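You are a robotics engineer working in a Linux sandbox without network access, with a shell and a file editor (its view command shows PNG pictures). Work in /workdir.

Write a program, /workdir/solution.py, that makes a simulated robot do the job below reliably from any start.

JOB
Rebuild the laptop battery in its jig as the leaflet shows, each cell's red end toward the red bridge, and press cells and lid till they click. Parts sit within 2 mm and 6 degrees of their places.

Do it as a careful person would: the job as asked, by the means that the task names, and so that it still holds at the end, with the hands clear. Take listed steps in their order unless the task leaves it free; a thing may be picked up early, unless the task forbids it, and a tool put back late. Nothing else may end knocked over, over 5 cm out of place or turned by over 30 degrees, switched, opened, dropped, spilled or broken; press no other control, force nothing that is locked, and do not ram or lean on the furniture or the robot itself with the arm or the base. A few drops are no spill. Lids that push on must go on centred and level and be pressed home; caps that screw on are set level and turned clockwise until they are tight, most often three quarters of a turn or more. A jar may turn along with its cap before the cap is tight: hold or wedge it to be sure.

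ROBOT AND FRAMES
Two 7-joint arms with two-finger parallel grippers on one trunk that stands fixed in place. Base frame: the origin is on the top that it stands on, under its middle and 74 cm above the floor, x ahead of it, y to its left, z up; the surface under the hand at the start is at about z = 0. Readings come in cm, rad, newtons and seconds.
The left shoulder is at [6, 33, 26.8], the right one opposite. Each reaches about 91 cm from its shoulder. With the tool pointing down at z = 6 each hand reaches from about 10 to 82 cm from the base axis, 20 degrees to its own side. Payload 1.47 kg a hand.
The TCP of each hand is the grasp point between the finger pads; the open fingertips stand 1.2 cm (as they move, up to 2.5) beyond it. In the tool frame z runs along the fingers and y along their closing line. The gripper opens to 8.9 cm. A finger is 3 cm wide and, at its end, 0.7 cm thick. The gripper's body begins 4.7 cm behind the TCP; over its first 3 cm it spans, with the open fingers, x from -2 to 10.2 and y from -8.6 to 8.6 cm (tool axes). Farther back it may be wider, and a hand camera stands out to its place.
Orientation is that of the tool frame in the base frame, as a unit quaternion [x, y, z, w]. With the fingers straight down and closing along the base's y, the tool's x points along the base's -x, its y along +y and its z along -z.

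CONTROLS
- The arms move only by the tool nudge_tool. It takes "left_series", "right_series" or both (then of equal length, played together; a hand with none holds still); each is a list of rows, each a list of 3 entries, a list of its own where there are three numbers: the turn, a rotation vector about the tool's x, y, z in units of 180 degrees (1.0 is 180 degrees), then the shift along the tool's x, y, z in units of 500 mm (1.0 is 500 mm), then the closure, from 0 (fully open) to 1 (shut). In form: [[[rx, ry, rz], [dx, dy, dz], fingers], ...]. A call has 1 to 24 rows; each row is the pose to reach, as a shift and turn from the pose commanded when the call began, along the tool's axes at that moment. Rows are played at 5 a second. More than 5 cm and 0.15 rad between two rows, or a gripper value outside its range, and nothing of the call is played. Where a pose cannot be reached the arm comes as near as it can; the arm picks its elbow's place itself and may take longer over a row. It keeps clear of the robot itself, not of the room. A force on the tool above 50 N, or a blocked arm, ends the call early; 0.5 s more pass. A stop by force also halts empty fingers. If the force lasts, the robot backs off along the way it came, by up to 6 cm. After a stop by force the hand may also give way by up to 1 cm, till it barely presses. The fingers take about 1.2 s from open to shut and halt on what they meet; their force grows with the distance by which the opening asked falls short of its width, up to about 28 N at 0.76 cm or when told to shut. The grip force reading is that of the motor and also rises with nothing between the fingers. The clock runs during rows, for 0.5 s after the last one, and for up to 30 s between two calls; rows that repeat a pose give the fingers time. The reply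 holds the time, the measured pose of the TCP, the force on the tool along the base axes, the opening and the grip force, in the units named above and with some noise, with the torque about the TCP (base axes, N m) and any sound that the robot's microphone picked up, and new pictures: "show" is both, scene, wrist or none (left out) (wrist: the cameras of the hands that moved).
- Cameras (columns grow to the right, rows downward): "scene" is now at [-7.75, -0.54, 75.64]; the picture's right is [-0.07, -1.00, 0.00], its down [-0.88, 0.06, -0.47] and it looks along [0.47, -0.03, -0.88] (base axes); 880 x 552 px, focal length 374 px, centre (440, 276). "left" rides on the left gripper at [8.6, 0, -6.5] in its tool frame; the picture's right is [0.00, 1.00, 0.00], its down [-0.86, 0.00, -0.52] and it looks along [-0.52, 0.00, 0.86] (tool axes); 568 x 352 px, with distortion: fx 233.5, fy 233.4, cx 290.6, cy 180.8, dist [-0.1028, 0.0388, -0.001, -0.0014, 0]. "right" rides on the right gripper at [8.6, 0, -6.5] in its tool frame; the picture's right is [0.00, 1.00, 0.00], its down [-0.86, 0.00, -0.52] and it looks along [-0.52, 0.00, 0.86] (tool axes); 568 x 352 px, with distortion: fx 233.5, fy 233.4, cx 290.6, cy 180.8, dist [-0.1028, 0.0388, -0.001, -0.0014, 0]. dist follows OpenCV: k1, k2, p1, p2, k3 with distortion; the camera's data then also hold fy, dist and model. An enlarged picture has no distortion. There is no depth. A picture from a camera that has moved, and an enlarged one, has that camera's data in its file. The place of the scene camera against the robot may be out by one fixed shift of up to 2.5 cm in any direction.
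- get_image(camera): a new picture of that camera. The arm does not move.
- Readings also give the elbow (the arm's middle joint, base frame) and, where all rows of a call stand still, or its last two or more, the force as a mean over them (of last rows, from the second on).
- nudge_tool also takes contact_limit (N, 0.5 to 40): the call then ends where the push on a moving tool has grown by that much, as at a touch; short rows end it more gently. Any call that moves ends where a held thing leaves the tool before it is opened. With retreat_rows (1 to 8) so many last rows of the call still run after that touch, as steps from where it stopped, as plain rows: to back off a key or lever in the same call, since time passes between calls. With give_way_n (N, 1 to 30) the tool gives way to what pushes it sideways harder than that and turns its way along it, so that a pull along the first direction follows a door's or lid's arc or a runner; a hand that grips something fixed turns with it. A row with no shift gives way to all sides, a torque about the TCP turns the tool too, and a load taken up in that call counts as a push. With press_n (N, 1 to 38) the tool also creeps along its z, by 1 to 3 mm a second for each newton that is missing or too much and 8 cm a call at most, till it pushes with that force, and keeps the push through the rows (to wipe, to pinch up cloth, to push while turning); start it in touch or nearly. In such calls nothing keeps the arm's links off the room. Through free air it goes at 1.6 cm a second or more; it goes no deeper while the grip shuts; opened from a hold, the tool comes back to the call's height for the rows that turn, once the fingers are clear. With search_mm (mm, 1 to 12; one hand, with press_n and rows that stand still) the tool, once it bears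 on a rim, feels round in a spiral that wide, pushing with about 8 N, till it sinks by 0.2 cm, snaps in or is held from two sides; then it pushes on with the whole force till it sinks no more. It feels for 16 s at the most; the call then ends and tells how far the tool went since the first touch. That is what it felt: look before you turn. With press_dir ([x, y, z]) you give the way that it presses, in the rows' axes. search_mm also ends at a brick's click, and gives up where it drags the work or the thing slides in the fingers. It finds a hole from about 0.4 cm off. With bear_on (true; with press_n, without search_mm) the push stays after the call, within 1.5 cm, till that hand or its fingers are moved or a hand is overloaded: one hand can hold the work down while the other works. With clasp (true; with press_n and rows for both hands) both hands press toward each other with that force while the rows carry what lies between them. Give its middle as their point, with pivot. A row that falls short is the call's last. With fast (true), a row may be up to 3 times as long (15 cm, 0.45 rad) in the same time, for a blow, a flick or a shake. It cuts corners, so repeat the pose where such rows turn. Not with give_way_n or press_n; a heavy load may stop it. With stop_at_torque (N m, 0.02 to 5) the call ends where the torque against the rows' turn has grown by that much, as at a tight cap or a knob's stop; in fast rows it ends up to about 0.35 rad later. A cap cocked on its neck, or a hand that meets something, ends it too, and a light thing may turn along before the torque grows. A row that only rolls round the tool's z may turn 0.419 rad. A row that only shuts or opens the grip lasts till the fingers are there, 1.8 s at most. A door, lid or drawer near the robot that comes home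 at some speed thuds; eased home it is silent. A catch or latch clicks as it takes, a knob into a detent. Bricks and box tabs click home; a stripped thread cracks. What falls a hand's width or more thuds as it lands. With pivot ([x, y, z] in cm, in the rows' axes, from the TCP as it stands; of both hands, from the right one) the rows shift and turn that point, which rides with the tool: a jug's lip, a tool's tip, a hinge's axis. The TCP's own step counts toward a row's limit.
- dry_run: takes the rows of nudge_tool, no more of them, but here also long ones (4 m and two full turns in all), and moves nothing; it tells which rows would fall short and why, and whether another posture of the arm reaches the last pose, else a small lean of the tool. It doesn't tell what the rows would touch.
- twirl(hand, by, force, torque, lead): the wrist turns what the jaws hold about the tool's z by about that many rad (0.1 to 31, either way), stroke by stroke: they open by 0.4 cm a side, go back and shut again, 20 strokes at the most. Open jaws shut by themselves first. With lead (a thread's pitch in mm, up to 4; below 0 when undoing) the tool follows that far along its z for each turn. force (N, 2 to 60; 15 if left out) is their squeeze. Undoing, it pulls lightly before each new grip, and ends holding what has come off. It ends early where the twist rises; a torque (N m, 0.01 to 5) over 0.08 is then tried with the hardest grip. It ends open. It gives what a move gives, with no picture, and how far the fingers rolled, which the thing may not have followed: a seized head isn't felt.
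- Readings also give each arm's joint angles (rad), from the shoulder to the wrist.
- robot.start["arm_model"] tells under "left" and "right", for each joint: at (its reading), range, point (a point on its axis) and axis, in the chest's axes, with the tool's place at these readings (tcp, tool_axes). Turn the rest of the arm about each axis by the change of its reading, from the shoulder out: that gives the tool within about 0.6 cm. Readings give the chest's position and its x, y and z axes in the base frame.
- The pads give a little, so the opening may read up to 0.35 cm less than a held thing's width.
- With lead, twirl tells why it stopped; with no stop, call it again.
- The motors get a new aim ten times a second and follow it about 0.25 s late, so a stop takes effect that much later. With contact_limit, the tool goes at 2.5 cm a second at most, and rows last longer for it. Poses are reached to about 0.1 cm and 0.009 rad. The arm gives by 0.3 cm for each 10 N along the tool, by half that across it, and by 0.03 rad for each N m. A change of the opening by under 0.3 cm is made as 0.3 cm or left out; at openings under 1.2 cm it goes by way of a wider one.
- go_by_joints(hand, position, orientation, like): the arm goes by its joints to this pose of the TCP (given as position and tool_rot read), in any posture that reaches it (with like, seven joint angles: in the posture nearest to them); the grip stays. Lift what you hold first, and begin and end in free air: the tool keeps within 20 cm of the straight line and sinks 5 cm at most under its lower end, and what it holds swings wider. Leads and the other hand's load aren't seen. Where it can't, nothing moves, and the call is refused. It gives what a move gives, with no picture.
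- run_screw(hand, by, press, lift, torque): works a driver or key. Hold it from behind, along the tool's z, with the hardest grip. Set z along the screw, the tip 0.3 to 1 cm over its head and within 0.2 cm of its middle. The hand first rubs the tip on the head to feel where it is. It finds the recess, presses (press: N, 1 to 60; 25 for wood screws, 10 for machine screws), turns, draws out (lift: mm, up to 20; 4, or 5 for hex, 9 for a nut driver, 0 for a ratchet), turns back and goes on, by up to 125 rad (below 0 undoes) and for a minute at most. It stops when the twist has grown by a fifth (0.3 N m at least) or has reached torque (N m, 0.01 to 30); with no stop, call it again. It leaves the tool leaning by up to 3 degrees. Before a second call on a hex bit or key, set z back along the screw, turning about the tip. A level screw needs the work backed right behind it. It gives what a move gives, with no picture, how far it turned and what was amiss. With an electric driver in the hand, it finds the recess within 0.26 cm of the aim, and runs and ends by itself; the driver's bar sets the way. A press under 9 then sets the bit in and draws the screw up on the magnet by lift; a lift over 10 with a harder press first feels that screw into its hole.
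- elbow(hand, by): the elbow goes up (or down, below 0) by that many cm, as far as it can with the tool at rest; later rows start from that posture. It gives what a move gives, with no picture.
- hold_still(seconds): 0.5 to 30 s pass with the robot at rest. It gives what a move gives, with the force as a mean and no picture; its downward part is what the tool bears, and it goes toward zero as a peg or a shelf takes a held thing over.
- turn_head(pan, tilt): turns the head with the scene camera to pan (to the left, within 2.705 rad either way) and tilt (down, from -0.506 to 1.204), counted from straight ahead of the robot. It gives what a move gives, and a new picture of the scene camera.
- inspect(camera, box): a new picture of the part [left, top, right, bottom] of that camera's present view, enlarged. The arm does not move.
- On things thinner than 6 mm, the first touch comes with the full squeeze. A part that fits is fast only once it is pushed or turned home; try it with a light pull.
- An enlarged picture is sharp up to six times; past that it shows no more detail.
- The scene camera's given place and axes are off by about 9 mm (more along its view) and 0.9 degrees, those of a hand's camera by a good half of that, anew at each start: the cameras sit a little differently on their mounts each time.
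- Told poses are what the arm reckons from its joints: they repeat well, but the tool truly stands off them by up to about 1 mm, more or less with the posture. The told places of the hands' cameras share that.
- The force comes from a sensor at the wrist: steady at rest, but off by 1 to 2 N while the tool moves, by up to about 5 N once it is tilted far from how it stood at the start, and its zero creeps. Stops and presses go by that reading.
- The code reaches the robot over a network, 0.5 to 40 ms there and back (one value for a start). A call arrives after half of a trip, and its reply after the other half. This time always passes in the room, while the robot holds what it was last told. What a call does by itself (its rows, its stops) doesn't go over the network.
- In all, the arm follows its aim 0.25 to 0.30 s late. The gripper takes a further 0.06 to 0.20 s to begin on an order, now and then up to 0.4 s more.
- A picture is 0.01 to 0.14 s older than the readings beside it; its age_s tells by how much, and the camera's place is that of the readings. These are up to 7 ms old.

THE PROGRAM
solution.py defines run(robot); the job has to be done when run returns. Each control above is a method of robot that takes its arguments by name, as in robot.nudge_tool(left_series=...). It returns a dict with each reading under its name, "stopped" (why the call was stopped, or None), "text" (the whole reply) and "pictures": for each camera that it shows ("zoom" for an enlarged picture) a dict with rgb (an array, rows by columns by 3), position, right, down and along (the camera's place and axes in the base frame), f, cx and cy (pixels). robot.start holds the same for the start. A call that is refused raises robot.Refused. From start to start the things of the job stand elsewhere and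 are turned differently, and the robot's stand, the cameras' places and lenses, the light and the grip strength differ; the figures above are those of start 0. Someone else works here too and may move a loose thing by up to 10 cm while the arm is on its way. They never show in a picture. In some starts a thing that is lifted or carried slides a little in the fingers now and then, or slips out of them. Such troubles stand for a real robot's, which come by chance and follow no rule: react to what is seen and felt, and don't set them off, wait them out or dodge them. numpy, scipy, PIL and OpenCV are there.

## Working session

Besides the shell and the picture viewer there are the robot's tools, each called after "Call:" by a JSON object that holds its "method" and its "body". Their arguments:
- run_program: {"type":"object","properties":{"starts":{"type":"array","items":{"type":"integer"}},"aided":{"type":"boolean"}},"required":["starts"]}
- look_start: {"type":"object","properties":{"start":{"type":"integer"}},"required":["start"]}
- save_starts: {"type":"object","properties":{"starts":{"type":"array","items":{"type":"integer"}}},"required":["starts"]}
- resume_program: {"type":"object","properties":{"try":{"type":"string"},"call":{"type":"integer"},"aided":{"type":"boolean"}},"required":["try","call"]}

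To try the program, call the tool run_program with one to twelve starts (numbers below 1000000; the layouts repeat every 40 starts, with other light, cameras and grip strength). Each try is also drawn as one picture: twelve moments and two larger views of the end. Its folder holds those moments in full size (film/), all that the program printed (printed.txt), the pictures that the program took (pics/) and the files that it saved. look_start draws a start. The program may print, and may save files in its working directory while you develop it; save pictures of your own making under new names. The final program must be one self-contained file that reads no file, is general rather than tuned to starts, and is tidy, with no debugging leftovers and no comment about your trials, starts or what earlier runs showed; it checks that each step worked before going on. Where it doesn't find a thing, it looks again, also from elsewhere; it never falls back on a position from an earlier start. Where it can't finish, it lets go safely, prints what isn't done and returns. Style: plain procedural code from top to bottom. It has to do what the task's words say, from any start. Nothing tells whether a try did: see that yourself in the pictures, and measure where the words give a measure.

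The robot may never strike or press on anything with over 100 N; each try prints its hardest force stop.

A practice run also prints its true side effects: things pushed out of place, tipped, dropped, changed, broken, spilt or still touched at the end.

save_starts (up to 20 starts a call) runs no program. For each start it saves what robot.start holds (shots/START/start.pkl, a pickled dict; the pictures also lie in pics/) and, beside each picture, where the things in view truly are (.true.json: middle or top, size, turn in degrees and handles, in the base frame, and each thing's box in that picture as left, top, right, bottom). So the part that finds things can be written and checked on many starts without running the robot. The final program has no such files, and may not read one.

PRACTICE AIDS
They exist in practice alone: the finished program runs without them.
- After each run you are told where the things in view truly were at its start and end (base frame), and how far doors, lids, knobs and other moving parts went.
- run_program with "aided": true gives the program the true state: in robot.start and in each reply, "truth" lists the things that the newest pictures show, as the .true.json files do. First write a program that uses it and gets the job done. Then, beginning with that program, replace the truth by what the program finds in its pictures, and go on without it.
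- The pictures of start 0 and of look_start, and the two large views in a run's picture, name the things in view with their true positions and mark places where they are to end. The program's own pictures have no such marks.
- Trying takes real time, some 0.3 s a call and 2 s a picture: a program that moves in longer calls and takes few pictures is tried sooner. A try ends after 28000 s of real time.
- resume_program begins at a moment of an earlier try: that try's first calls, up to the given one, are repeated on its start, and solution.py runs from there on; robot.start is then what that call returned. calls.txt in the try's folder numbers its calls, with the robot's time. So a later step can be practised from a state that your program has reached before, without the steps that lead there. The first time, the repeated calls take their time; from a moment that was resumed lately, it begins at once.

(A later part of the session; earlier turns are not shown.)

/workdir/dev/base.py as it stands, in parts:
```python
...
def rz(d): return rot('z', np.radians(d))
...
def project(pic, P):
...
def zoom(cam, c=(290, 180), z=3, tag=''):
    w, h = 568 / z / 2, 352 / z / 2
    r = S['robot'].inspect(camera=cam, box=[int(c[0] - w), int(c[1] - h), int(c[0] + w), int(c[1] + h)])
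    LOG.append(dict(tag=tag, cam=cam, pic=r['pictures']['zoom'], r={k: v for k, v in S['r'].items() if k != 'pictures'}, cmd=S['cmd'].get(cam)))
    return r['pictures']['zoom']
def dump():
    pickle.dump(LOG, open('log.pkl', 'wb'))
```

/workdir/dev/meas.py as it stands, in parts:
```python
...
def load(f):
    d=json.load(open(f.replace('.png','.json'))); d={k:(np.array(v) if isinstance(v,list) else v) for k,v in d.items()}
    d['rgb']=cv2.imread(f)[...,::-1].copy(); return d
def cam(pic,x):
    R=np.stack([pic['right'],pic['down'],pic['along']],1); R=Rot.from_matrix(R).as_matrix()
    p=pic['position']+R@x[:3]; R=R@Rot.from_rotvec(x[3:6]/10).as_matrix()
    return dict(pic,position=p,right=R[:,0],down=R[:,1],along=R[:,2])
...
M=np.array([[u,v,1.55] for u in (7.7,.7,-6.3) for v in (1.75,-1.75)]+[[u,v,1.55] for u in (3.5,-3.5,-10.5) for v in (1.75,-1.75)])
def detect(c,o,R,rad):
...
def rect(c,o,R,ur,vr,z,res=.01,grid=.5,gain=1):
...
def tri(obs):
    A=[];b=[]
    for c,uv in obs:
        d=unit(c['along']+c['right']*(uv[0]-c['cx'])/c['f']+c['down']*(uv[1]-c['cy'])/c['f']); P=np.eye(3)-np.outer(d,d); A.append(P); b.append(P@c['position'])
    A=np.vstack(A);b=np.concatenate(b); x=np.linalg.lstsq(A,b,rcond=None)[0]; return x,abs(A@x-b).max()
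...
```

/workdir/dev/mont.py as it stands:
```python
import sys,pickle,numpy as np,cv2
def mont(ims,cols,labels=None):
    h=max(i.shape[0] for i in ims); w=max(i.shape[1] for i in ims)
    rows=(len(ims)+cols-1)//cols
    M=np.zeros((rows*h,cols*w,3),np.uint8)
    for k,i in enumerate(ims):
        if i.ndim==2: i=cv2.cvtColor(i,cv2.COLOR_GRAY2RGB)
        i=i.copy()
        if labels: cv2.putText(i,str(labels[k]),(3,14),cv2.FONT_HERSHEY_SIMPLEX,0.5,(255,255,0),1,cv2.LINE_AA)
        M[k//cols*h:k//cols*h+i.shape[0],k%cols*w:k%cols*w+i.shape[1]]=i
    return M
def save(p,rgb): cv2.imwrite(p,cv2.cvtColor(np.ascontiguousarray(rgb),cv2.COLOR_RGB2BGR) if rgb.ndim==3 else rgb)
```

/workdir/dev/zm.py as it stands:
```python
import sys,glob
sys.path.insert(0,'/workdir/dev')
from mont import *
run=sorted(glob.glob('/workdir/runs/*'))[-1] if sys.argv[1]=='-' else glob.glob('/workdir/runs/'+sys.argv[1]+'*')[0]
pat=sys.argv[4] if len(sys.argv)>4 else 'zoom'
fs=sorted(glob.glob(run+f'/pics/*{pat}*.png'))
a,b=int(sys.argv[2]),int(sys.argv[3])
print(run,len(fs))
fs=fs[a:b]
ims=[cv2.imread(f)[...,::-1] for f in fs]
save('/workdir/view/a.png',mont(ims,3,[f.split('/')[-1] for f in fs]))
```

View /workdir/start0/pics/000_scene.png

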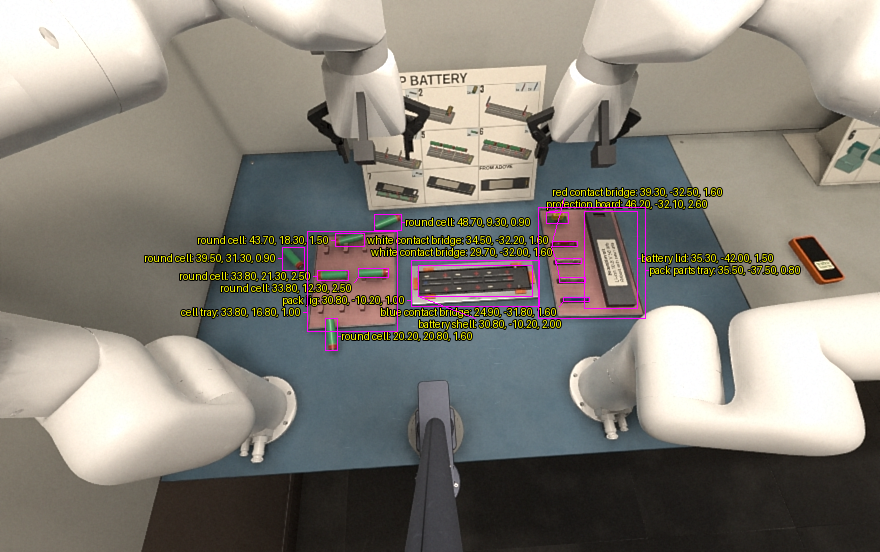

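```bash
cd /workdir && python3 dev/zm.py 008 6 15 && cp view/a.png view/b.png && python3 dev/zm.py 008 15 27 && cat shots/4/pics/000_scene.true.json | head -150; ls runs/008_start4/pics | head -80
```

```text
/workdir/runs/008_start4 23
/workdir/runs/008_start4 23
{"time_s": 0.0, "things": [{"name": "protection board", "centre": [46.9, -26.0, 2.6], "size": [2.1, 4.9, 1.9], "yaw": 0.0, "tilt": 0, "foot_top_z": [1.6, 3.5], "box": [561, 197, 586, 209]}, {"name": "blue contact bridge", "centre": [25.6, -26.7, 1.6], "size": [0.4, 5.3, 1.8], "yaw": 0.0, "tilt": 0, "foot_top_z": [0.7, 2.6], "box": [576, 297, 607, 302]}, {"name": "white contact bridge", "centre": [30.4, -26.7, 1.6], "size": [0.4, 5.3, 1.8], "yaw": 0.0, "tilt": 0, "foot_top_z": [0.7, 2.6], "box": [572, 274, 603, 279]}, {"name": "white contact bridge", "centre": [35.2, -26.7, 1.6], "size": [0.4, 5.3, 1.8], "yaw": 0.0, "tilt": 0, "foot_top_z": [0.7, 2.6], "box": [569, 251, 599, 257]}, {"name": "red contact bridge", "centre": [40.0, -26.7, 1.6], "size": [0.4, 5.3, 1.8], "yaw": 0.0, "tilt": 0, "foot_top_z": [0.7, 2.6], "box": [566, 230, 596, 236]}, {"name": "round cell", "centre": [29.7, 21.6, 1.5], "size": [6.5, 1.8, 1.8], "yaw": 87.0, "tilt": 11, "foot_top_z": [0.4, 2.6], "box": [315, 271, 351, 282]}, {"name": "round cell", "centre": [22.4, 14.8, 1.9], "size": [6.5, 1.8, 1.8], "yaw": -80.0, "tilt": 11, "foot_top_z": [0.8, 3.0], "box": [345, 305, 383, 320]}, {"name": "round cell", "centre": [13.6, 24.3, 0.9], "size": [6.5, 1.8, 1.8], "yaw": -57.0, "tilt": 137, "foot_top_z": [-0.4, 2.2], "box": [287, 347, 325, 375]}, {"name": "round cell", "centre": [47.7, 39.7, 0.9], "size": [6.5, 1.8, 1.8], "yaw": -21.0, "tilt": 12, "foot_top_z": [-0.2, 2.0], "box": [245, 186, 269, 215]}, {"name": "round cell", "centre": [47.9, 18.9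, 0.9], "size": [6.5, 1.8, 1.8], "yaw": 95.0, "tilt": 101, "foot_top_z": [-0.2, 2.0], "box": [341, 195, 373, 206]}, {"name": "round cell", "centre": [39.0, 15.3, 1.7], "size": [6.5, 1.8, 1.8], "yaw": -107.0, "tilt": 13, "foot_top_z": [0.4, 3.0], "box": [353, 227, 386, 243]}, {"name": "battery lid", "centre": [36.4, -36.4, 1.5], "size": [25.0, 6.0, 1.7], "yaw": 0.0, "tilt": 0, "foot_top_z": [0.6, 2.3], "box": [606, 196, 664, 311]}, {"name": "pack parts tray", "centre": [36.4, -31.9, 0.8], "size": [19.0, 29.0, 1.6], "yaw": -90.0, "tilt": 0, "foot_top_z": [0.0, 1.6], "box": [552, 191, 673, 322]}, {"name": "battery shell", "centre": [30.8, -5.2, 2.0], "size": [25.0, 6.0, 1.2], "yaw": -90.0, "tilt": 0, "foot_top_z": [1.4, 2.6], "box": [407, 257, 542, 289]}, {"name": "cell tray", "centre": [33.8, 21.8, 1.0], "size": [19.0, 24.0, 2.0], "yaw": -90.0, "tilt": 0, "foot_top_z": [0.0, 2.0], "box": [275, 208, 388, 319]}, {"name": "pack jig", "centre": [30.8, -5.2, 1.0], "size": [28.0, 9.6, 1.9], "yaw": -90.0, "tilt": 0, "foot_top_z": [0.0, 1.9], "box": [399, 251, 550, 300]}]}000_left.json
000_left.png
000_right.json
000_right.png
000_scene.json
000_scene.png
003_zoom.json
003_zoom.png
006_zoom.json
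006_zoom.png
008_zoom.json
008_zoom.png
010_zoom.json
010_zoom.png
013_zoom.json
013_zoom.png
016_zoom.json
016_zoom.png
019_zoom.json
019_zoom.png
021_zoom.json
021_zoom.png
023_zoom.json
023_zoom.png
026_zoom.json
026_zoom.png
028_zoom.json
028_zoom.png
030_zoom.json
030_zoom.png
033_zoom.json
033_zoom.png
035_zoom.json
035_zoom.png
037_zoom.json
037_zoom.png
040_zoom.json
040_zoom.png
042_zoom.json
042_zoom.png
049_zoom.json
049_zoom.png
051_zoom.json
051_zoom.png
053_zoom.json
053_zoom.png
056_zoom.json
056_zoom.png
058_zoom.json
058_zoom.png
059_zoom.json
059_zoom.png
```

View /workdir/view/b.png

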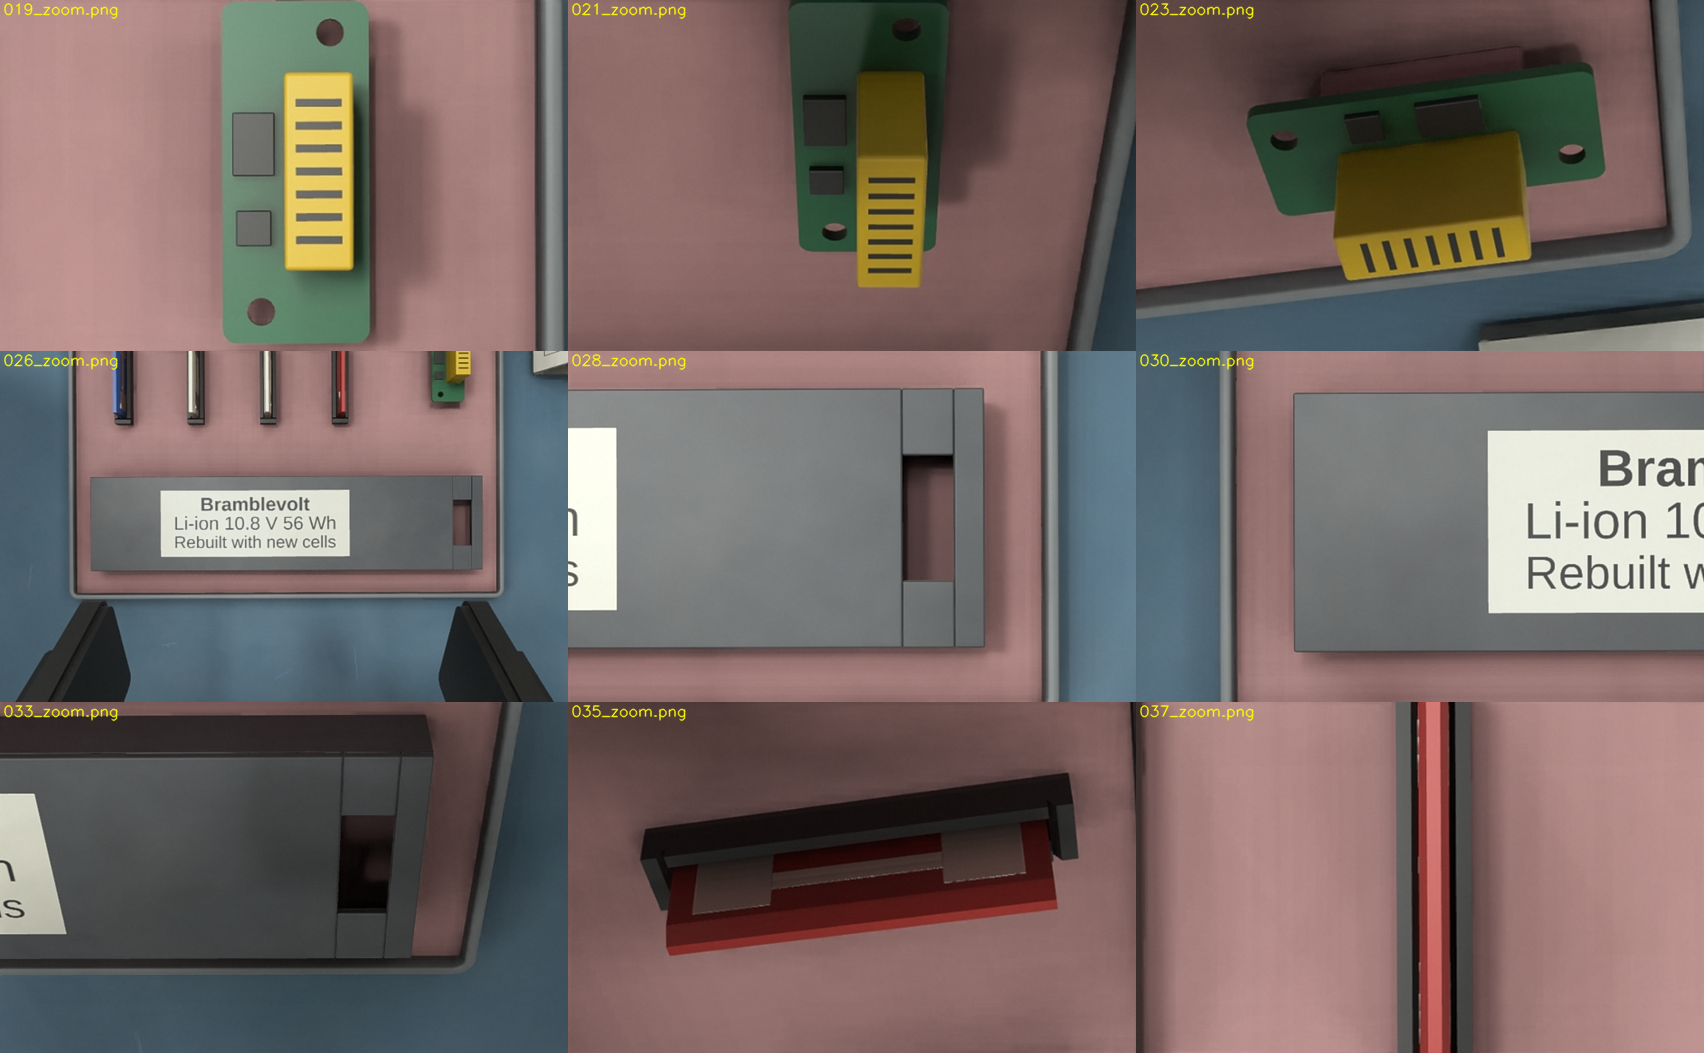

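View /workdir/view/a.png

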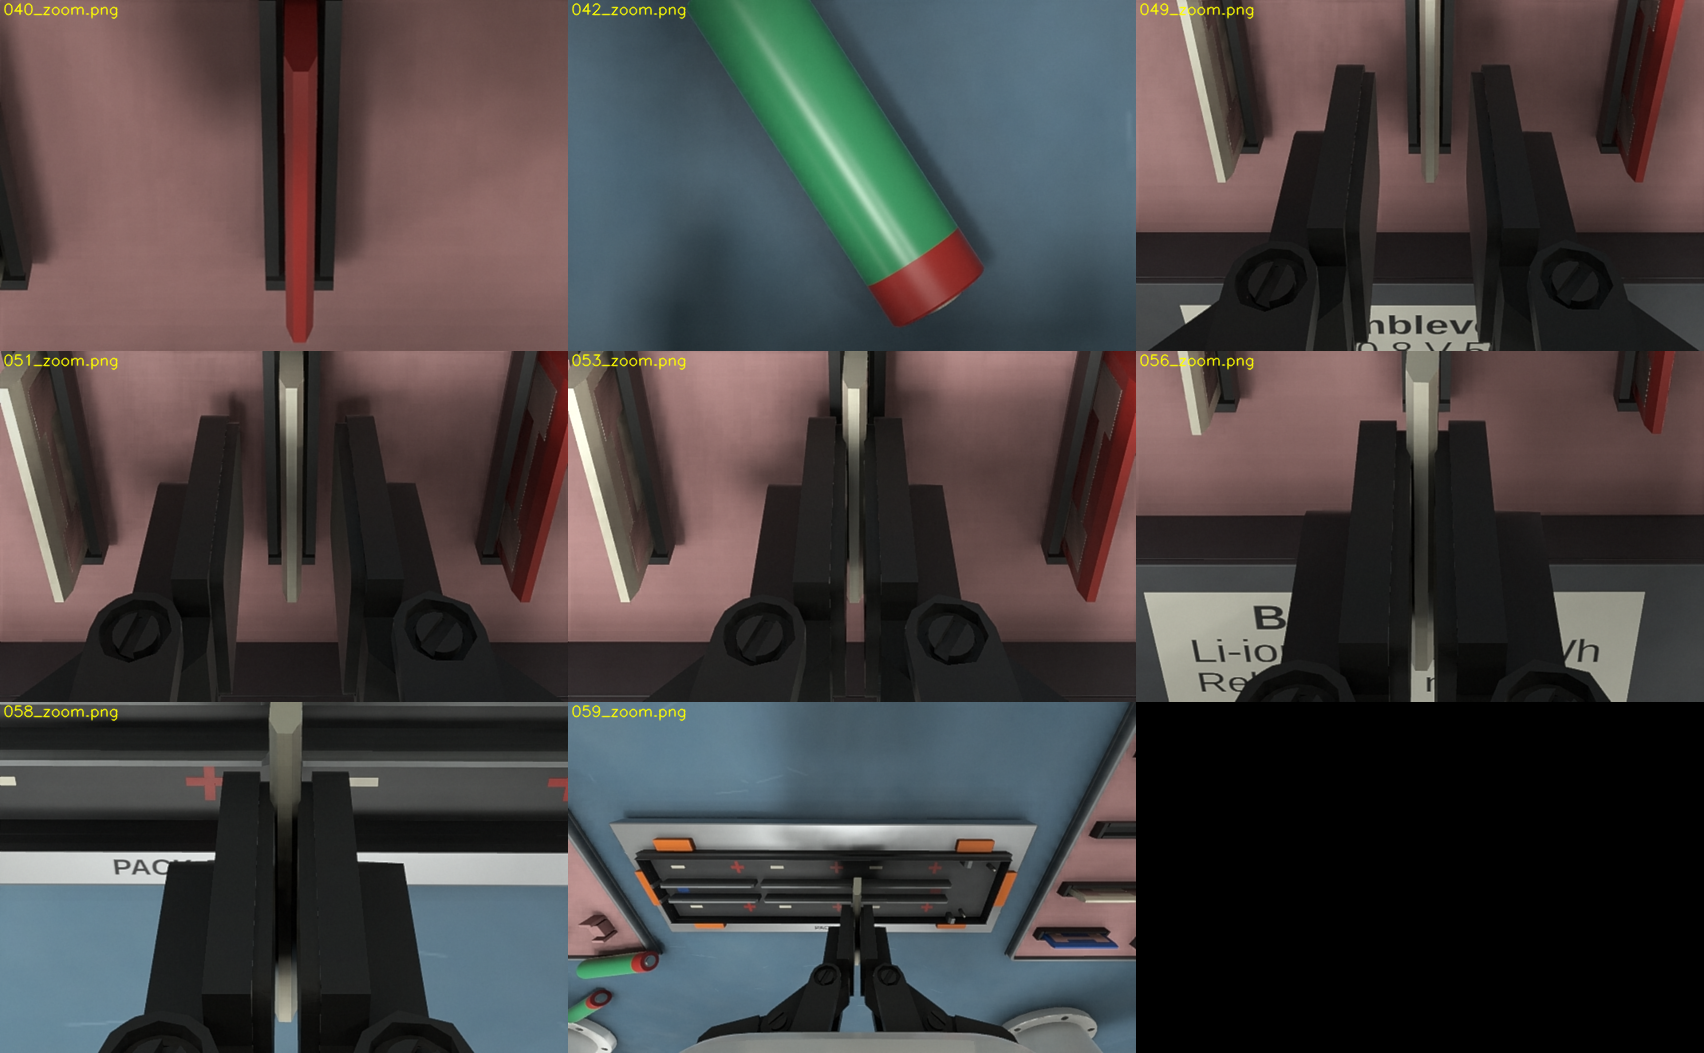

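```bash
cd /workdir && cat > dev/m2.py <<'E'
import sys; sys.path.insert(0,'/workdir/dev')
from meas import *
fs=sorted(glob.glob('runs/008_start4/pics/*zoom.png'))
P=[load(f) for f in fs]
x=np.r_[np.zeros(6),30.8,-5.2,0,-90]
for it in range(3):
    obs=[detect(cam(p,x),x[6:9],rz(x[9]),.9) for p in P[:6]]
    def res(x):
        m=M@rz(x[9]).T+x[6:9]
        return np.concatenate([(project(cam(p,x),m[[o[0] for o in ob]])-[o[1] for o in ob]).ravel()*200/p['f'] for p,ob in zip(P,obs) if ob])
    r=least_squares(res,x,loss='soft_l1',f_scale=.2); x=r.x
print(x,r.fun.std(),[len(o) for o in obs])
C=[cam(p,x) for p in P]
pickle.dump((x,C),open('dev/cal4.pkl','wb'))
I=np.eye(3); o=np.array([46.9,-26,0])
save('view/a.png',np.hstack([rect(C[6],o,I,(-1.5,1.5),(-2.8,2.8),z,res=.006,gain=1.3) for z in (1.76,3.5)]))
print(tri([(C[6],(330,32.5)),(C[7],(906.5-568,28)),(C[8],(1572.5-1136,153))]))
print(tri([(C[6],(261,312)),(C[7],(834.5-568,231)),(C[8],(1284-1136,139))]))
print(tri([(C[6],(318.5,103)),(C[7],(892-568,180.5)),(C[8],(1499-1136,242))]))
print(tri([(C[6],(319,240)),(C[7],(890-568,270.5)),(C[8],(1368-1136,258))]))
E
python3 dev/m2.py
python3 - <<'E'
import json
for s in range(40):
    T=json.load(open(f'/workdir/shots/{s}/pics/000_scene.true.json'))['things']
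    d={t['name']:t for t in T}
    b=d.get('protection board'); tr=d.get('pack parts tray'); l=d.get('battery lid'); rb=d.get('red contact bridge')
    print(s,'board',b and (b['centre'],b['yaw'],b['tilt'],b['foot_top_z']),'tray',tr['centre'][:2],tr['yaw'],'lid',l['centre'],l['yaw'],l['tilt'],'red',rb and (rb['centre'],rb['yaw'],rb['tilt']))
E
```

```text
[ -0.08    0.296  -1.186   0.014   0.039  -0.162  30.867  -5.128   0.06  -88.953] 0.15603421703448586 [12, 12, 12, 5, 6, 5]
(array([ 47.467, -24.002,   1.79 ]), np.float64(0.04889291358685455))
(array([ 46.543, -28.027,   1.808]), np.float64(0.04000606906429738))
(array([ 47.286, -25.104,   3.523]), np.float64(0.053725876384426385))
(array([ 47.325, -26.9  ,   3.531]), np.float64(0.04618449366168775))
0 board ([46.2, -32.1, 2.6], -2.0, 0, [1.6, 3.5]) tray [35.5, -37.5] -92.0 lid [35.3, -42.0, 1.5] -2.0 0 red ([39.3, -32.5, 1.6], -2.0, 0)
1 board ([42.2, -21.3, 2.6], 1.0, 0, [1.6, 3.5]) tray [31.8, -27.3] -89.0 lid [31.9, -31.8, 1.5] 1.0 0 red ([35.3, -22.0, 1.6], 1.0, 0)
2 board ([50.0, -27.1, 1.9], 70.0, 90, [0.6, 3.2]) tray [35.8, -32.2] -90.0 lid [35.8, -36.7, 1.5] 0.0 0 red ([39.4, -27.0, 1.6], 0.0, 0)
3 board ([43.3, -22.2, 2.1], -58.0, 14, [0.6, 3.6]) tray [35.5, -27.5] -92.0 lid [35.3, -32.0, 1.5] -2.0 0 red ([39.3, -22.4, 1.6], -2.0, 0)
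4 board ([46.9, -26.0, 2.6], 0.0, 0, [1.6, 3.5]) tray [36.4, -31.9] -90.0 lid [36.4, -36.4, 1.5] 0.0 0 red ([40.0, -26.7, 1.6], 0.0, 0)
5 board ([45.1, -19.4, 1.6], 8.0, 0, [0.6, 2.5]) tray [36.7, -25.3] -90.0 lid [37.1, -28.2, 1.5] 175.0 0 red ([40.3, -20.2, 1.6], 0.0, 0)
6 board ([43.8, -26.2, 2.2], 70.0, 15, [0.6, 3.7]) tray [35.8, -32.2] -90.0 lid [35.8, -36.7, 1.5] 0.0 0 red ([39.4, -27.0, 1.6], 0.0, 0)
7 board ([49.1, -28.6, 2.2], 96.0, 10, [0.9, 3.6]) tray [36.0, -31.8] -92.0 lid [35.9, -36.3, 1.5] -2.0 0 red ([39.8, -26.7, 1.6], -2.0, 0)
8 board ([44.6, -23.9, 2.2], 167.0, 28, [0.6, 3.9]) tray [35.8, -32.2] -90.0 lid [35.8, -36.7, 1.5] 0.0 0 red ([39.4, -27.0, 1.6], 0.0, 0)
9 board ([39.1, -23.3, 1.6], 132.0, 0, [0.6, 2.5]) tray [31.6, -26.3] -90.0 lid [31.6, -30.8, 1.5] 0.0 0 red ([35.2, -21.2, 1.6], 0.0, 0)Traceback (most recent call last):
  File "<stdin>", line 6, in <module>
TypeError: 'NoneType' object is not subscriptable
```

View /workdir/view/a.png

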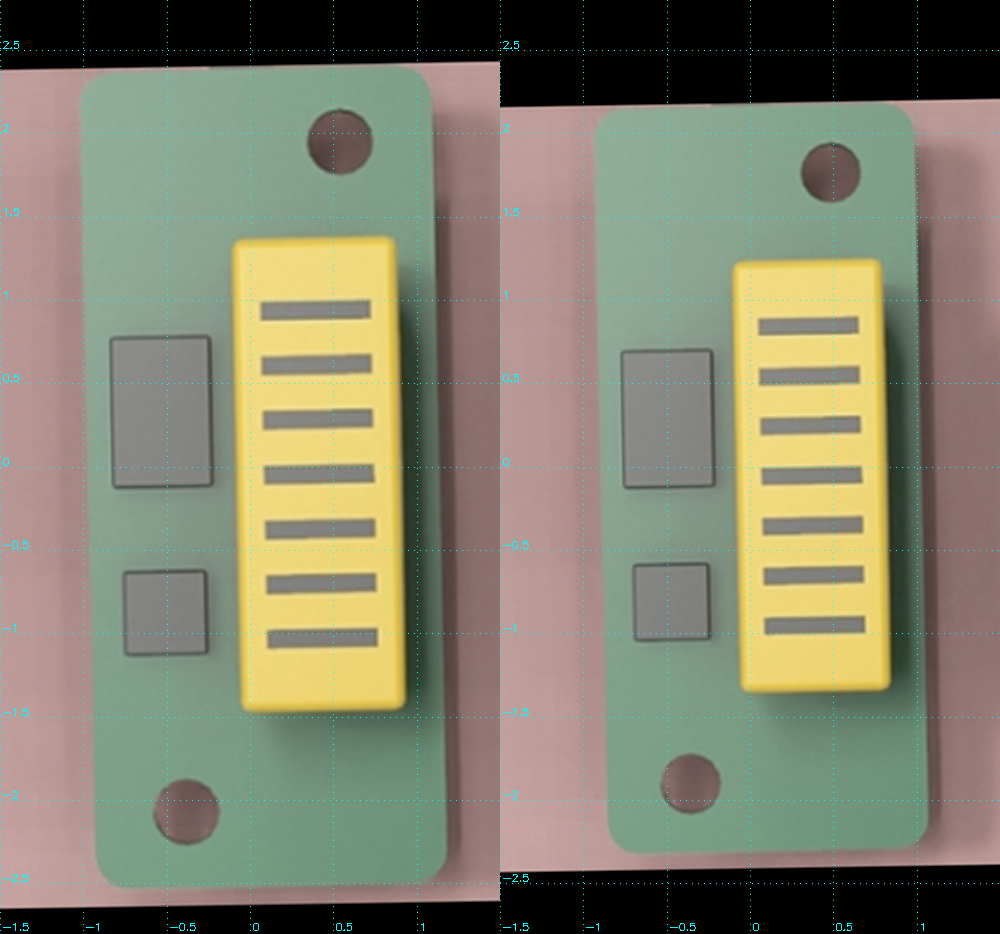

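```bash
cd /workdir && python3 - <<'E'
import json,glob
for s in range(10,40):
    d={}
    for f in glob.glob(f'/workdir/shots/{s}/pics/000_*.true.json'):
        d.update({t['name']:t for t in json.load(open(f))['things']})
    b=d.get('protection board'); tr=d.get('pack parts tray'); l=d.get('battery lid'); rb=d.get('red contact bridge')
    print(s,'B',b and (b['centre'],b['yaw'],b['tilt'],b['foot_top_z']),'T',tr and (tr['centre'][:2],tr['yaw']),'L',l and (l['centre'],l['yaw'],l['tilt']),'R',rb and (rb['centre'],rb['yaw'],rb['tilt']))
E
cat > dev/m3.py <<'E'
import sys; sys.path.insert(0,'/workdir/dev')
from meas import *
x,C=pickle.load(open('dev/cal4.pkl','rb'))
I=rz(1.0); o=np.array([36.4,-36.4,0])
a=rect(C[10],o,I,(3,13.2),(-3.5,3.5),2.33,res=.0125,gain=1.3)
b=rect(C[11],o,I,(-13.2,-3),(-3.5,3.5),2.33,res=.0125,gain=1.3)
# bridge face: plane x = 39.8
R=np.array([[0,0,1],[1,0,0],[0,1,0]],float)
c=rect(C[13],np.array([40,-26.6,0]),R,(-3.5,3.5),(0,3),0.2+.06,res=.0086,gain=2)
d=rect(C[14],np.array([40,-26.6,0]),I,(-1,1),(-2,2),2.55,res=.01,gain=1.3)
save('view/a.png',mont([b,a,c,d],2))
E
python3 dev/m3.py
```

```text
10 B ([43.9, -30.3, 2.2], 100.0, 14, [0.6, 3.7]) T None L ([36.0, -40.1, 1.5], 1.0, 0) R ([39.4, -30.3, 1.6], 1.0, 0)
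11 B ([47.6, -19.1, 1.8], 104.0, 5, [0.6, 2.9]) T ([35.8, -22.2], -90.0) L ([35.8, -26.7, 1.5], 0.0, 0) R ([39.4, -17.0, 1.6], 0.0, 0)
12 B ([43.9, -24.5, 1.8], 176.0, 6, [0.6, 3.0]) T ([35.8, -32.2], -90.0) L ([35.8, -36.7, 1.5], 0.0, 0) R ([39.4, -27.0, 1.6], 0.0, 0)
13 B ([40.9, -34.4, 2.2], -179.0, 15, [0.6, 3.7]) T ([30.8, -37.2], -90.0) L ([30.8, -41.7, 1.5], 0.0, 0) R ([34.4, -32.0, 1.6], 0.0, 0)
14 B ([47.0, -25.5, 2.6], -1.0, 0, [1.6, 3.5]) T ([36.3, -31.1], -91.0) L ([36.2, -35.6, 1.5], -1.0, 0) R ([40.1, -26.0, 1.6], -1.0, 0)
15 B ([48.9, -27.7, 1.8], -157.0, 8, [0.6, 3.0]) T ([35.8, -32.2], -90.0) L ([35.8, -36.7, 1.5], 0.0, 0) R ([39.4, -27.0, 1.6], 0.0, 0)
16 B ([48.2, -35.1, 1.8], 96.0, 5, [0.6, 2.9]) T ([36.3, -36.6], -91.0) L ([36.3, -41.1, 1.5], -1.0, 0) R ([40.0, -31.5, 1.6], -1.0, 0)
17 B ([43.9, -33.5, 2.2], 43.0, 10, [0.8, 3.6]) T ([30.8, -37.2], -90.0) L ([30.8, -41.7, 1.5], 0.0, 0) R ([34.4, -32.0, 1.6], 0.0, 0)
18 B ([44.3, -26.9, 1.6], -3.0, 0, [0.6, 2.5]) T ([35.8, -32.2], -90.0) L ([35.8, -36.7, 1.5], 0.0, 0) R ([39.4, -27.0, 1.6], 0.0, 0)
19 B ([41.2, -25.0, 2.6], 4.0, 0, [1.6, 3.5]) T ([31.0, -31.4], -86.0) L ([31.3, -35.9, 1.5], 4.0, 0) R ([34.3, -26.0, 1.6], 4.0, 0)
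20 B ([45.0, -20.0, 2.3], -17.0, 30, [0.6, 3.9]) T ([36.1, -26.4], -88.0) L ([36.3, -30.9, 1.5], 2.0, 0) R ([39.5, -21.0, 1.6], 2.0, 0)
21 B ([41.8, -27.5, 2.6], -66.0, 0, [1.6, 3.5]) T ([30.8, -32.2], -90.0) L ([30.8, -36.7, 1.5], 0.0, 0) R ([34.4, -27.0, 1.6], 0.0, 0)
22 B ([42.3, -31.0, 2.6], -2.0, 0, [1.6, 3.5]) T ([31.7, -36.4], -92.0) L ([31.5, -40.9, 1.5], -2.0, 0) R ([35.4, -31.3, 1.6], -2.0, 0)
23 B ([48.8, -26.1, 1.8], -23.0, 8, [0.6, 3.0]) T ([35.8, -32.2], -90.0) L ([35.8, -36.7, 1.5], 0.0, 0) R ([39.4, -27.0, 1.6], 0.0, 0)
24 B ([43.2, -35.0, 1.8], 130.0, 5, [0.6, 3.0]) T ([30.8, -37.2], -90.0) L ([30.8, -41.7, 1.5], 0.0, 0) R ([34.4, -32.0, 1.6], 0.0, 0)
25 B ([45.7, -30.0, 2.1], -29.0, 13, [0.6, 3.6]) T ([35.8, -32.2], -90.0) L ([35.8, -36.7, 1.5], 0.0, 0) R ([39.4, -27.0, 1.6], 0.0, 0)
26 B ([44.9, -35.2, 1.6], 94.0, 0, [0.6, 2.5]) T ([35.6, -37.6], -91.0) L ([35.5, -42.1, 1.5], -1.0, 0) R ([39.3, -32.4, 1.6], -1.0, 0)
27 B ([43.5, -33.9, 1.6], 9.0, 0, [0.6, 2.5]) T ([35.8, -37.2], -90.0) L ([35.8, -41.7, 1.5], 0.0, 0) R ([39.4, -32.0, 1.6], 0.0, 0)
28 B ([43.5, -22.7, 1.8], -28.0, 7, [0.6, 3.0]) T ([30.8, -27.2], -90.0) L ([30.8, -31.7, 1.5], 0.0, 0) R ([34.4, -22.0, 1.6], 0.0, 0)
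29 B ([46.2, -28.7, 2.3], 41.0, 20, [0.6, 4.0]) T ([35.4, -31.4], -94.0) L ([35.1, -35.9, 1.5], -4.0, 0) R ([39.4, -26.5, 1.6], -4.0, 0)
30 B ([44.5, -14.1, 2.1], -45.0, 14, [0.6, 3.6]) T ([36.6, -20.4], -89.0) L ([36.7, -24.9, 1.5], 1.0, 0) R ([40.2, -15.1, 1.6], 1.0, 0)
31 B ([46.5, -27.3, 2.6], -5.0, 0, [1.6, 3.5]) T ([35.5, -32.1], -95.0) L ([35.1, -36.5, 1.5], -5.0, 0) R ([39.6, -27.2, 1.6], -5.0, 0)
32 B ([45.8, -20.2, 1.6], 79.0, 0, [0.6, 2.5]) T ([35.8, -22.2], -90.0) L ([35.8, -26.7, 1.5], 0.0, 0) R ([39.4, -17.0, 1.6], 0.0, 0)
33 B ([43.6, -28.5, 2.1], 90.0, 14, [0.6, 3.6]) T ([35.8, -32.2], -90.0) L ([35.8, -36.7, 1.5], 0.0, 0) R ([39.4, -27.0, 1.6], 0.0, 0)
34 B ([46.9, -24.6, 2.6], 1.0, 0, [1.6, 3.5]) T ([36.4, -30.5], -89.0) L ([36.4, -35.0, 1.5], 1.0, 0) R ([40.0, -25.3, 1.6], 1.0, 0)
35 B ([48.6, -19.3, 2.2], 44.0, 18, [1.0, 3.5]) T ([35.4, -26.0], -93.0) L ([35.2, -30.5, 1.5], -3.0, 0) R ([39.3, -21.0, 1.6], -3.0, 0)
36 B ([47.1, -26.5, 2.6], 0.0, 0, [1.6, 3.5]) T None L ([36.6, -36.9, 1.5], 0.0, 0) R ([40.2, -27.1, 1.6], 0.0, 0)
37 B ([44.6, -32.0, 2.3], -33.0, 20, [0.6, 3.9]) T ([35.8, -37.2], -90.0) L ([35.8, -41.7, 1.5], 0.0, 0) R ([39.4, -32.0, 1.6], 0.0, 0)
38 B ([48.6, -22.7, 2.0], -81.0, 0, [1.0, 2.9]) T ([35.8, -32.2], -90.0) L ([35.8, -36.7, 1.5], 0.0, 0) R ([39.4, -27.0, 1.6], 0.0, 0)
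39 B ([46.3, -26.4, 2.6], 0.0, 0, [1.6, 3.5]) T ([35.8, -32.2], -90.0) L ([35.8, -36.7, 1.5], 0.0, 0) R ([39.4, -27.0, 1.6], 0.0, 0)
```

View /workdir/view/a.png

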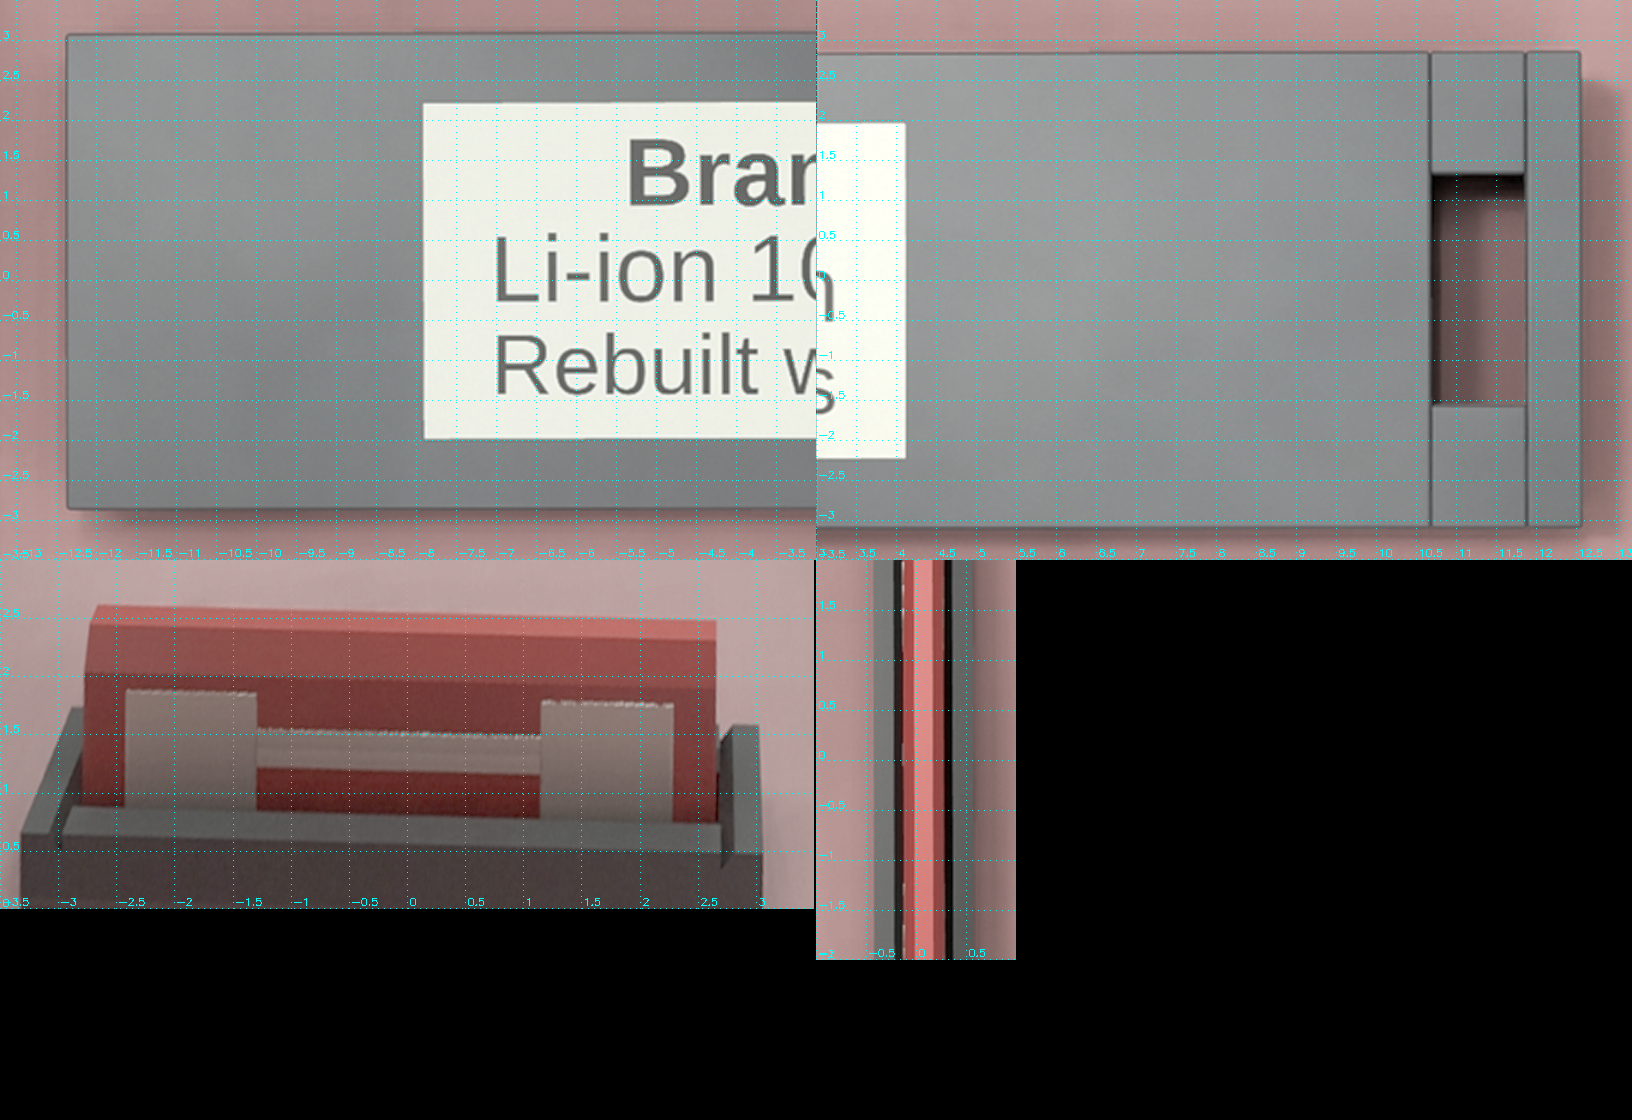

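```bash
cd /workdir && cat > dev/t1.py <<'E'
import sys; sys.path.insert(0,'/workdir/dev')
from meas import *
ims=[]
for s in (19,20,27):
    st=pickle.load(open(f'shots/{s}/start.pkl','rb'))
    for c in ('scene','left','right'):
        p=st['pictures'][c]
        X,Y=np.meshgrid(np.arange(80,-10,-.25),np.arange(75,-65,-.25),indexing='ij')
        P=np.stack([X,Y,0*X],-1).reshape(-1,3)
        uv=project(p,P).reshape(X.shape+(2,)).astype(np.float32)-.5
        ims.append(cv2.remap(p['rgb'],uv[...,0],uv[...,1],cv2.INTER_LINEAR))
save('view/a.png',mont(ims,3))
for s in range(0,40,4):
    st=pickle.load(open(f'shots/{s}/start.pkl','rb'))
    print(s,st['left_position'],st['right_position'],st['left_tool_rot'],st['right_tool_rot'])
print({k:v for k,v in st['pictures']['left'].items() if k!='rgb'})
print(st.keys())
E
python3 dev/t1.py; cat runs/008_start4/pics/058_zoom.json; grep -n -m3 -A14 "clock" runs/008_start4/printed.txt | head -60
```

```text
0 [38.59, 6.83, 33.55] [38.92, -24.95, 30.48] [0.0, 1.0, 0.0, 0.0] [0.0, 1.0, 0.0, 0.0]
4 [38.28, 8.22, 30.56] [39.58, -24.09, 28.94] [0.003, 1.0, 0.001, 0.001] [0.001, 1.0, 0.0, 0.002]
8 [42.83, 17.39, 25.16] [42.6, -26.05, 33.05] [0.002, 1.0, 0.0, 0.001] [0.0, 1.0, 0.0, 0.0]
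12 [42.99, 17.13, 26.22] [38.35, -25.9, 31.0] [0.0, 1.0, 0.0, 0.0] [0.001, 1.0, 0.0, 0.0]
16 [45.83, 6.41, 27.21] [36.33, -28.68, 32.85] [0.001, 1.0, 0.0, 0.0] [0.001, 1.0, -0.001, 0.0]
20 [43.93, 25.91, 31.59] [43.53, -15.56, 26.35] [-0.001, 1.0, 0.0, -0.001] [0.001, 1.0, -0.001, -0.001]
24 [38.99, 3.83, 29.36] [50.11, -30.14, 25.36] [0.001, 1.0, -0.001, 0.001] [0.0, 1.0, 0.001, 0.0]
28 [36.79, 13.44, 34.98] [42.53, -18.28, 26.47] [0.0, 1.0, 0.0, 0.0] [0.001, 1.0, -0.001, 0.0]
32 [45.54, 27.88, 26.74] [38.36, -7.79, 29.48] [0.001, 1.0, 0.002, 0.0] [0.0, 1.0, 0.001, 0.0]
36 [44.92, 11.08, 28.0] [35.04, -17.54, 35.46] [0.0, 1.0, 0.0, -0.001] [0.001, 1.0, 0.0, 0.0]
{'position': array([36.43, 11.1 , 34.41]), 'right': array([-0.,  1., -0.]), 'down': array([0.857, 0.   , 0.516]), 'along': array([ 0.516,  0.   , -0.857]), 'f': 233.5, 'cx': 290.6, 'cy': 180.8, 'fy': 233.4, 'dist': array([-0.103,  0.039, -0.001, -0.001,  0.   ]), 'model': 'radial', 'age_s': 0.04}
dict_keys(['stopped', 'text', 'clock', 'left_position', 'left_tool_rot', 'left_contact_force', 'left_moment', 'left_finger_gap', 'left_grip_force', 'left_joint angles', 'left_elbow', 'right_position', 'right_tool_rot', 'right_contact_force', 'right_moment', 'right_finger_gap', 'right_grip_force', 'right_joint angles', 'right_elbow', 'chest position', 'chest axes', 'head pan, tilt', 'pictures', 'arm_model'])
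{"position": [39.42, -7.26, 14.42], "right": [0.0056, -1.0, -0.0006], "down": [-0.8551, -0.0051, 0.5184], "along": [-0.5184, -0.0023, -0.8552], "f": 904.3, "cx": 285.8, "cy": -20.3, "age_s": 0.042}23:clock: 54.1
24-left_position: [41.99, 25.0, 22.03]
25-left_tool_rot: [-0.706, 0.708, -0.002, 0.001]
26-left_contact_force: [-0.2, -0.1, -0.2]
27-left_mean force: [-0.09, -0.24, -0.27]
28-left_moment: [0.02, -0.03, 0.0]
29-left_finger_gap: 8.88
30-left_grip_force: 0.1
31-left_joint angles: [0.131, -0.335, 0.08, 2.402, 0.031, 1.07, -1.382]
32-left_elbow: [1.31, 33.21, 56.19]
33-right_position: [35.26, -26.71, 4.11]
34-right_tool_rot: [0.707, 0.707, 0.001, -0.001]
35-right_contact_force: [1.2, -0.2, 0.1]
36-right_mean force: [0.6, -0.19, 0.03]
37-right_moment: [0.03, -0.02, 0.03]
--
46:clock: 55.9
47-left_position: [41.99, 25.0, 22.03]
48-left_tool_rot: [-0.706, 0.708, -0.002, 0.001]
49-left_contact_force: [0.1, -0.1, -0.3]
50-left_moment: [0.01, 0.01, 0.0]
51-left_finger_gap: 8.88
52-left_grip_force: 0.0
53-left_joint angles: [0.131, -0.335, 0.08, 2.402, 0.031, 1.07, -1.382]
54-left_elbow: [1.31, 33.21, 56.19]
55-right_position: [35.18, -26.72, 10.01]
56-right_tool_rot: [0.708, 0.707, 0.0, -0.001]
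57-right_contact_force: [0.2, -0.2, -0.4]
58-right_moment: [0.02, 0.03, -0.01]
59-right_finger_gap: 0.4
60-right_grip_force: 25.3
```

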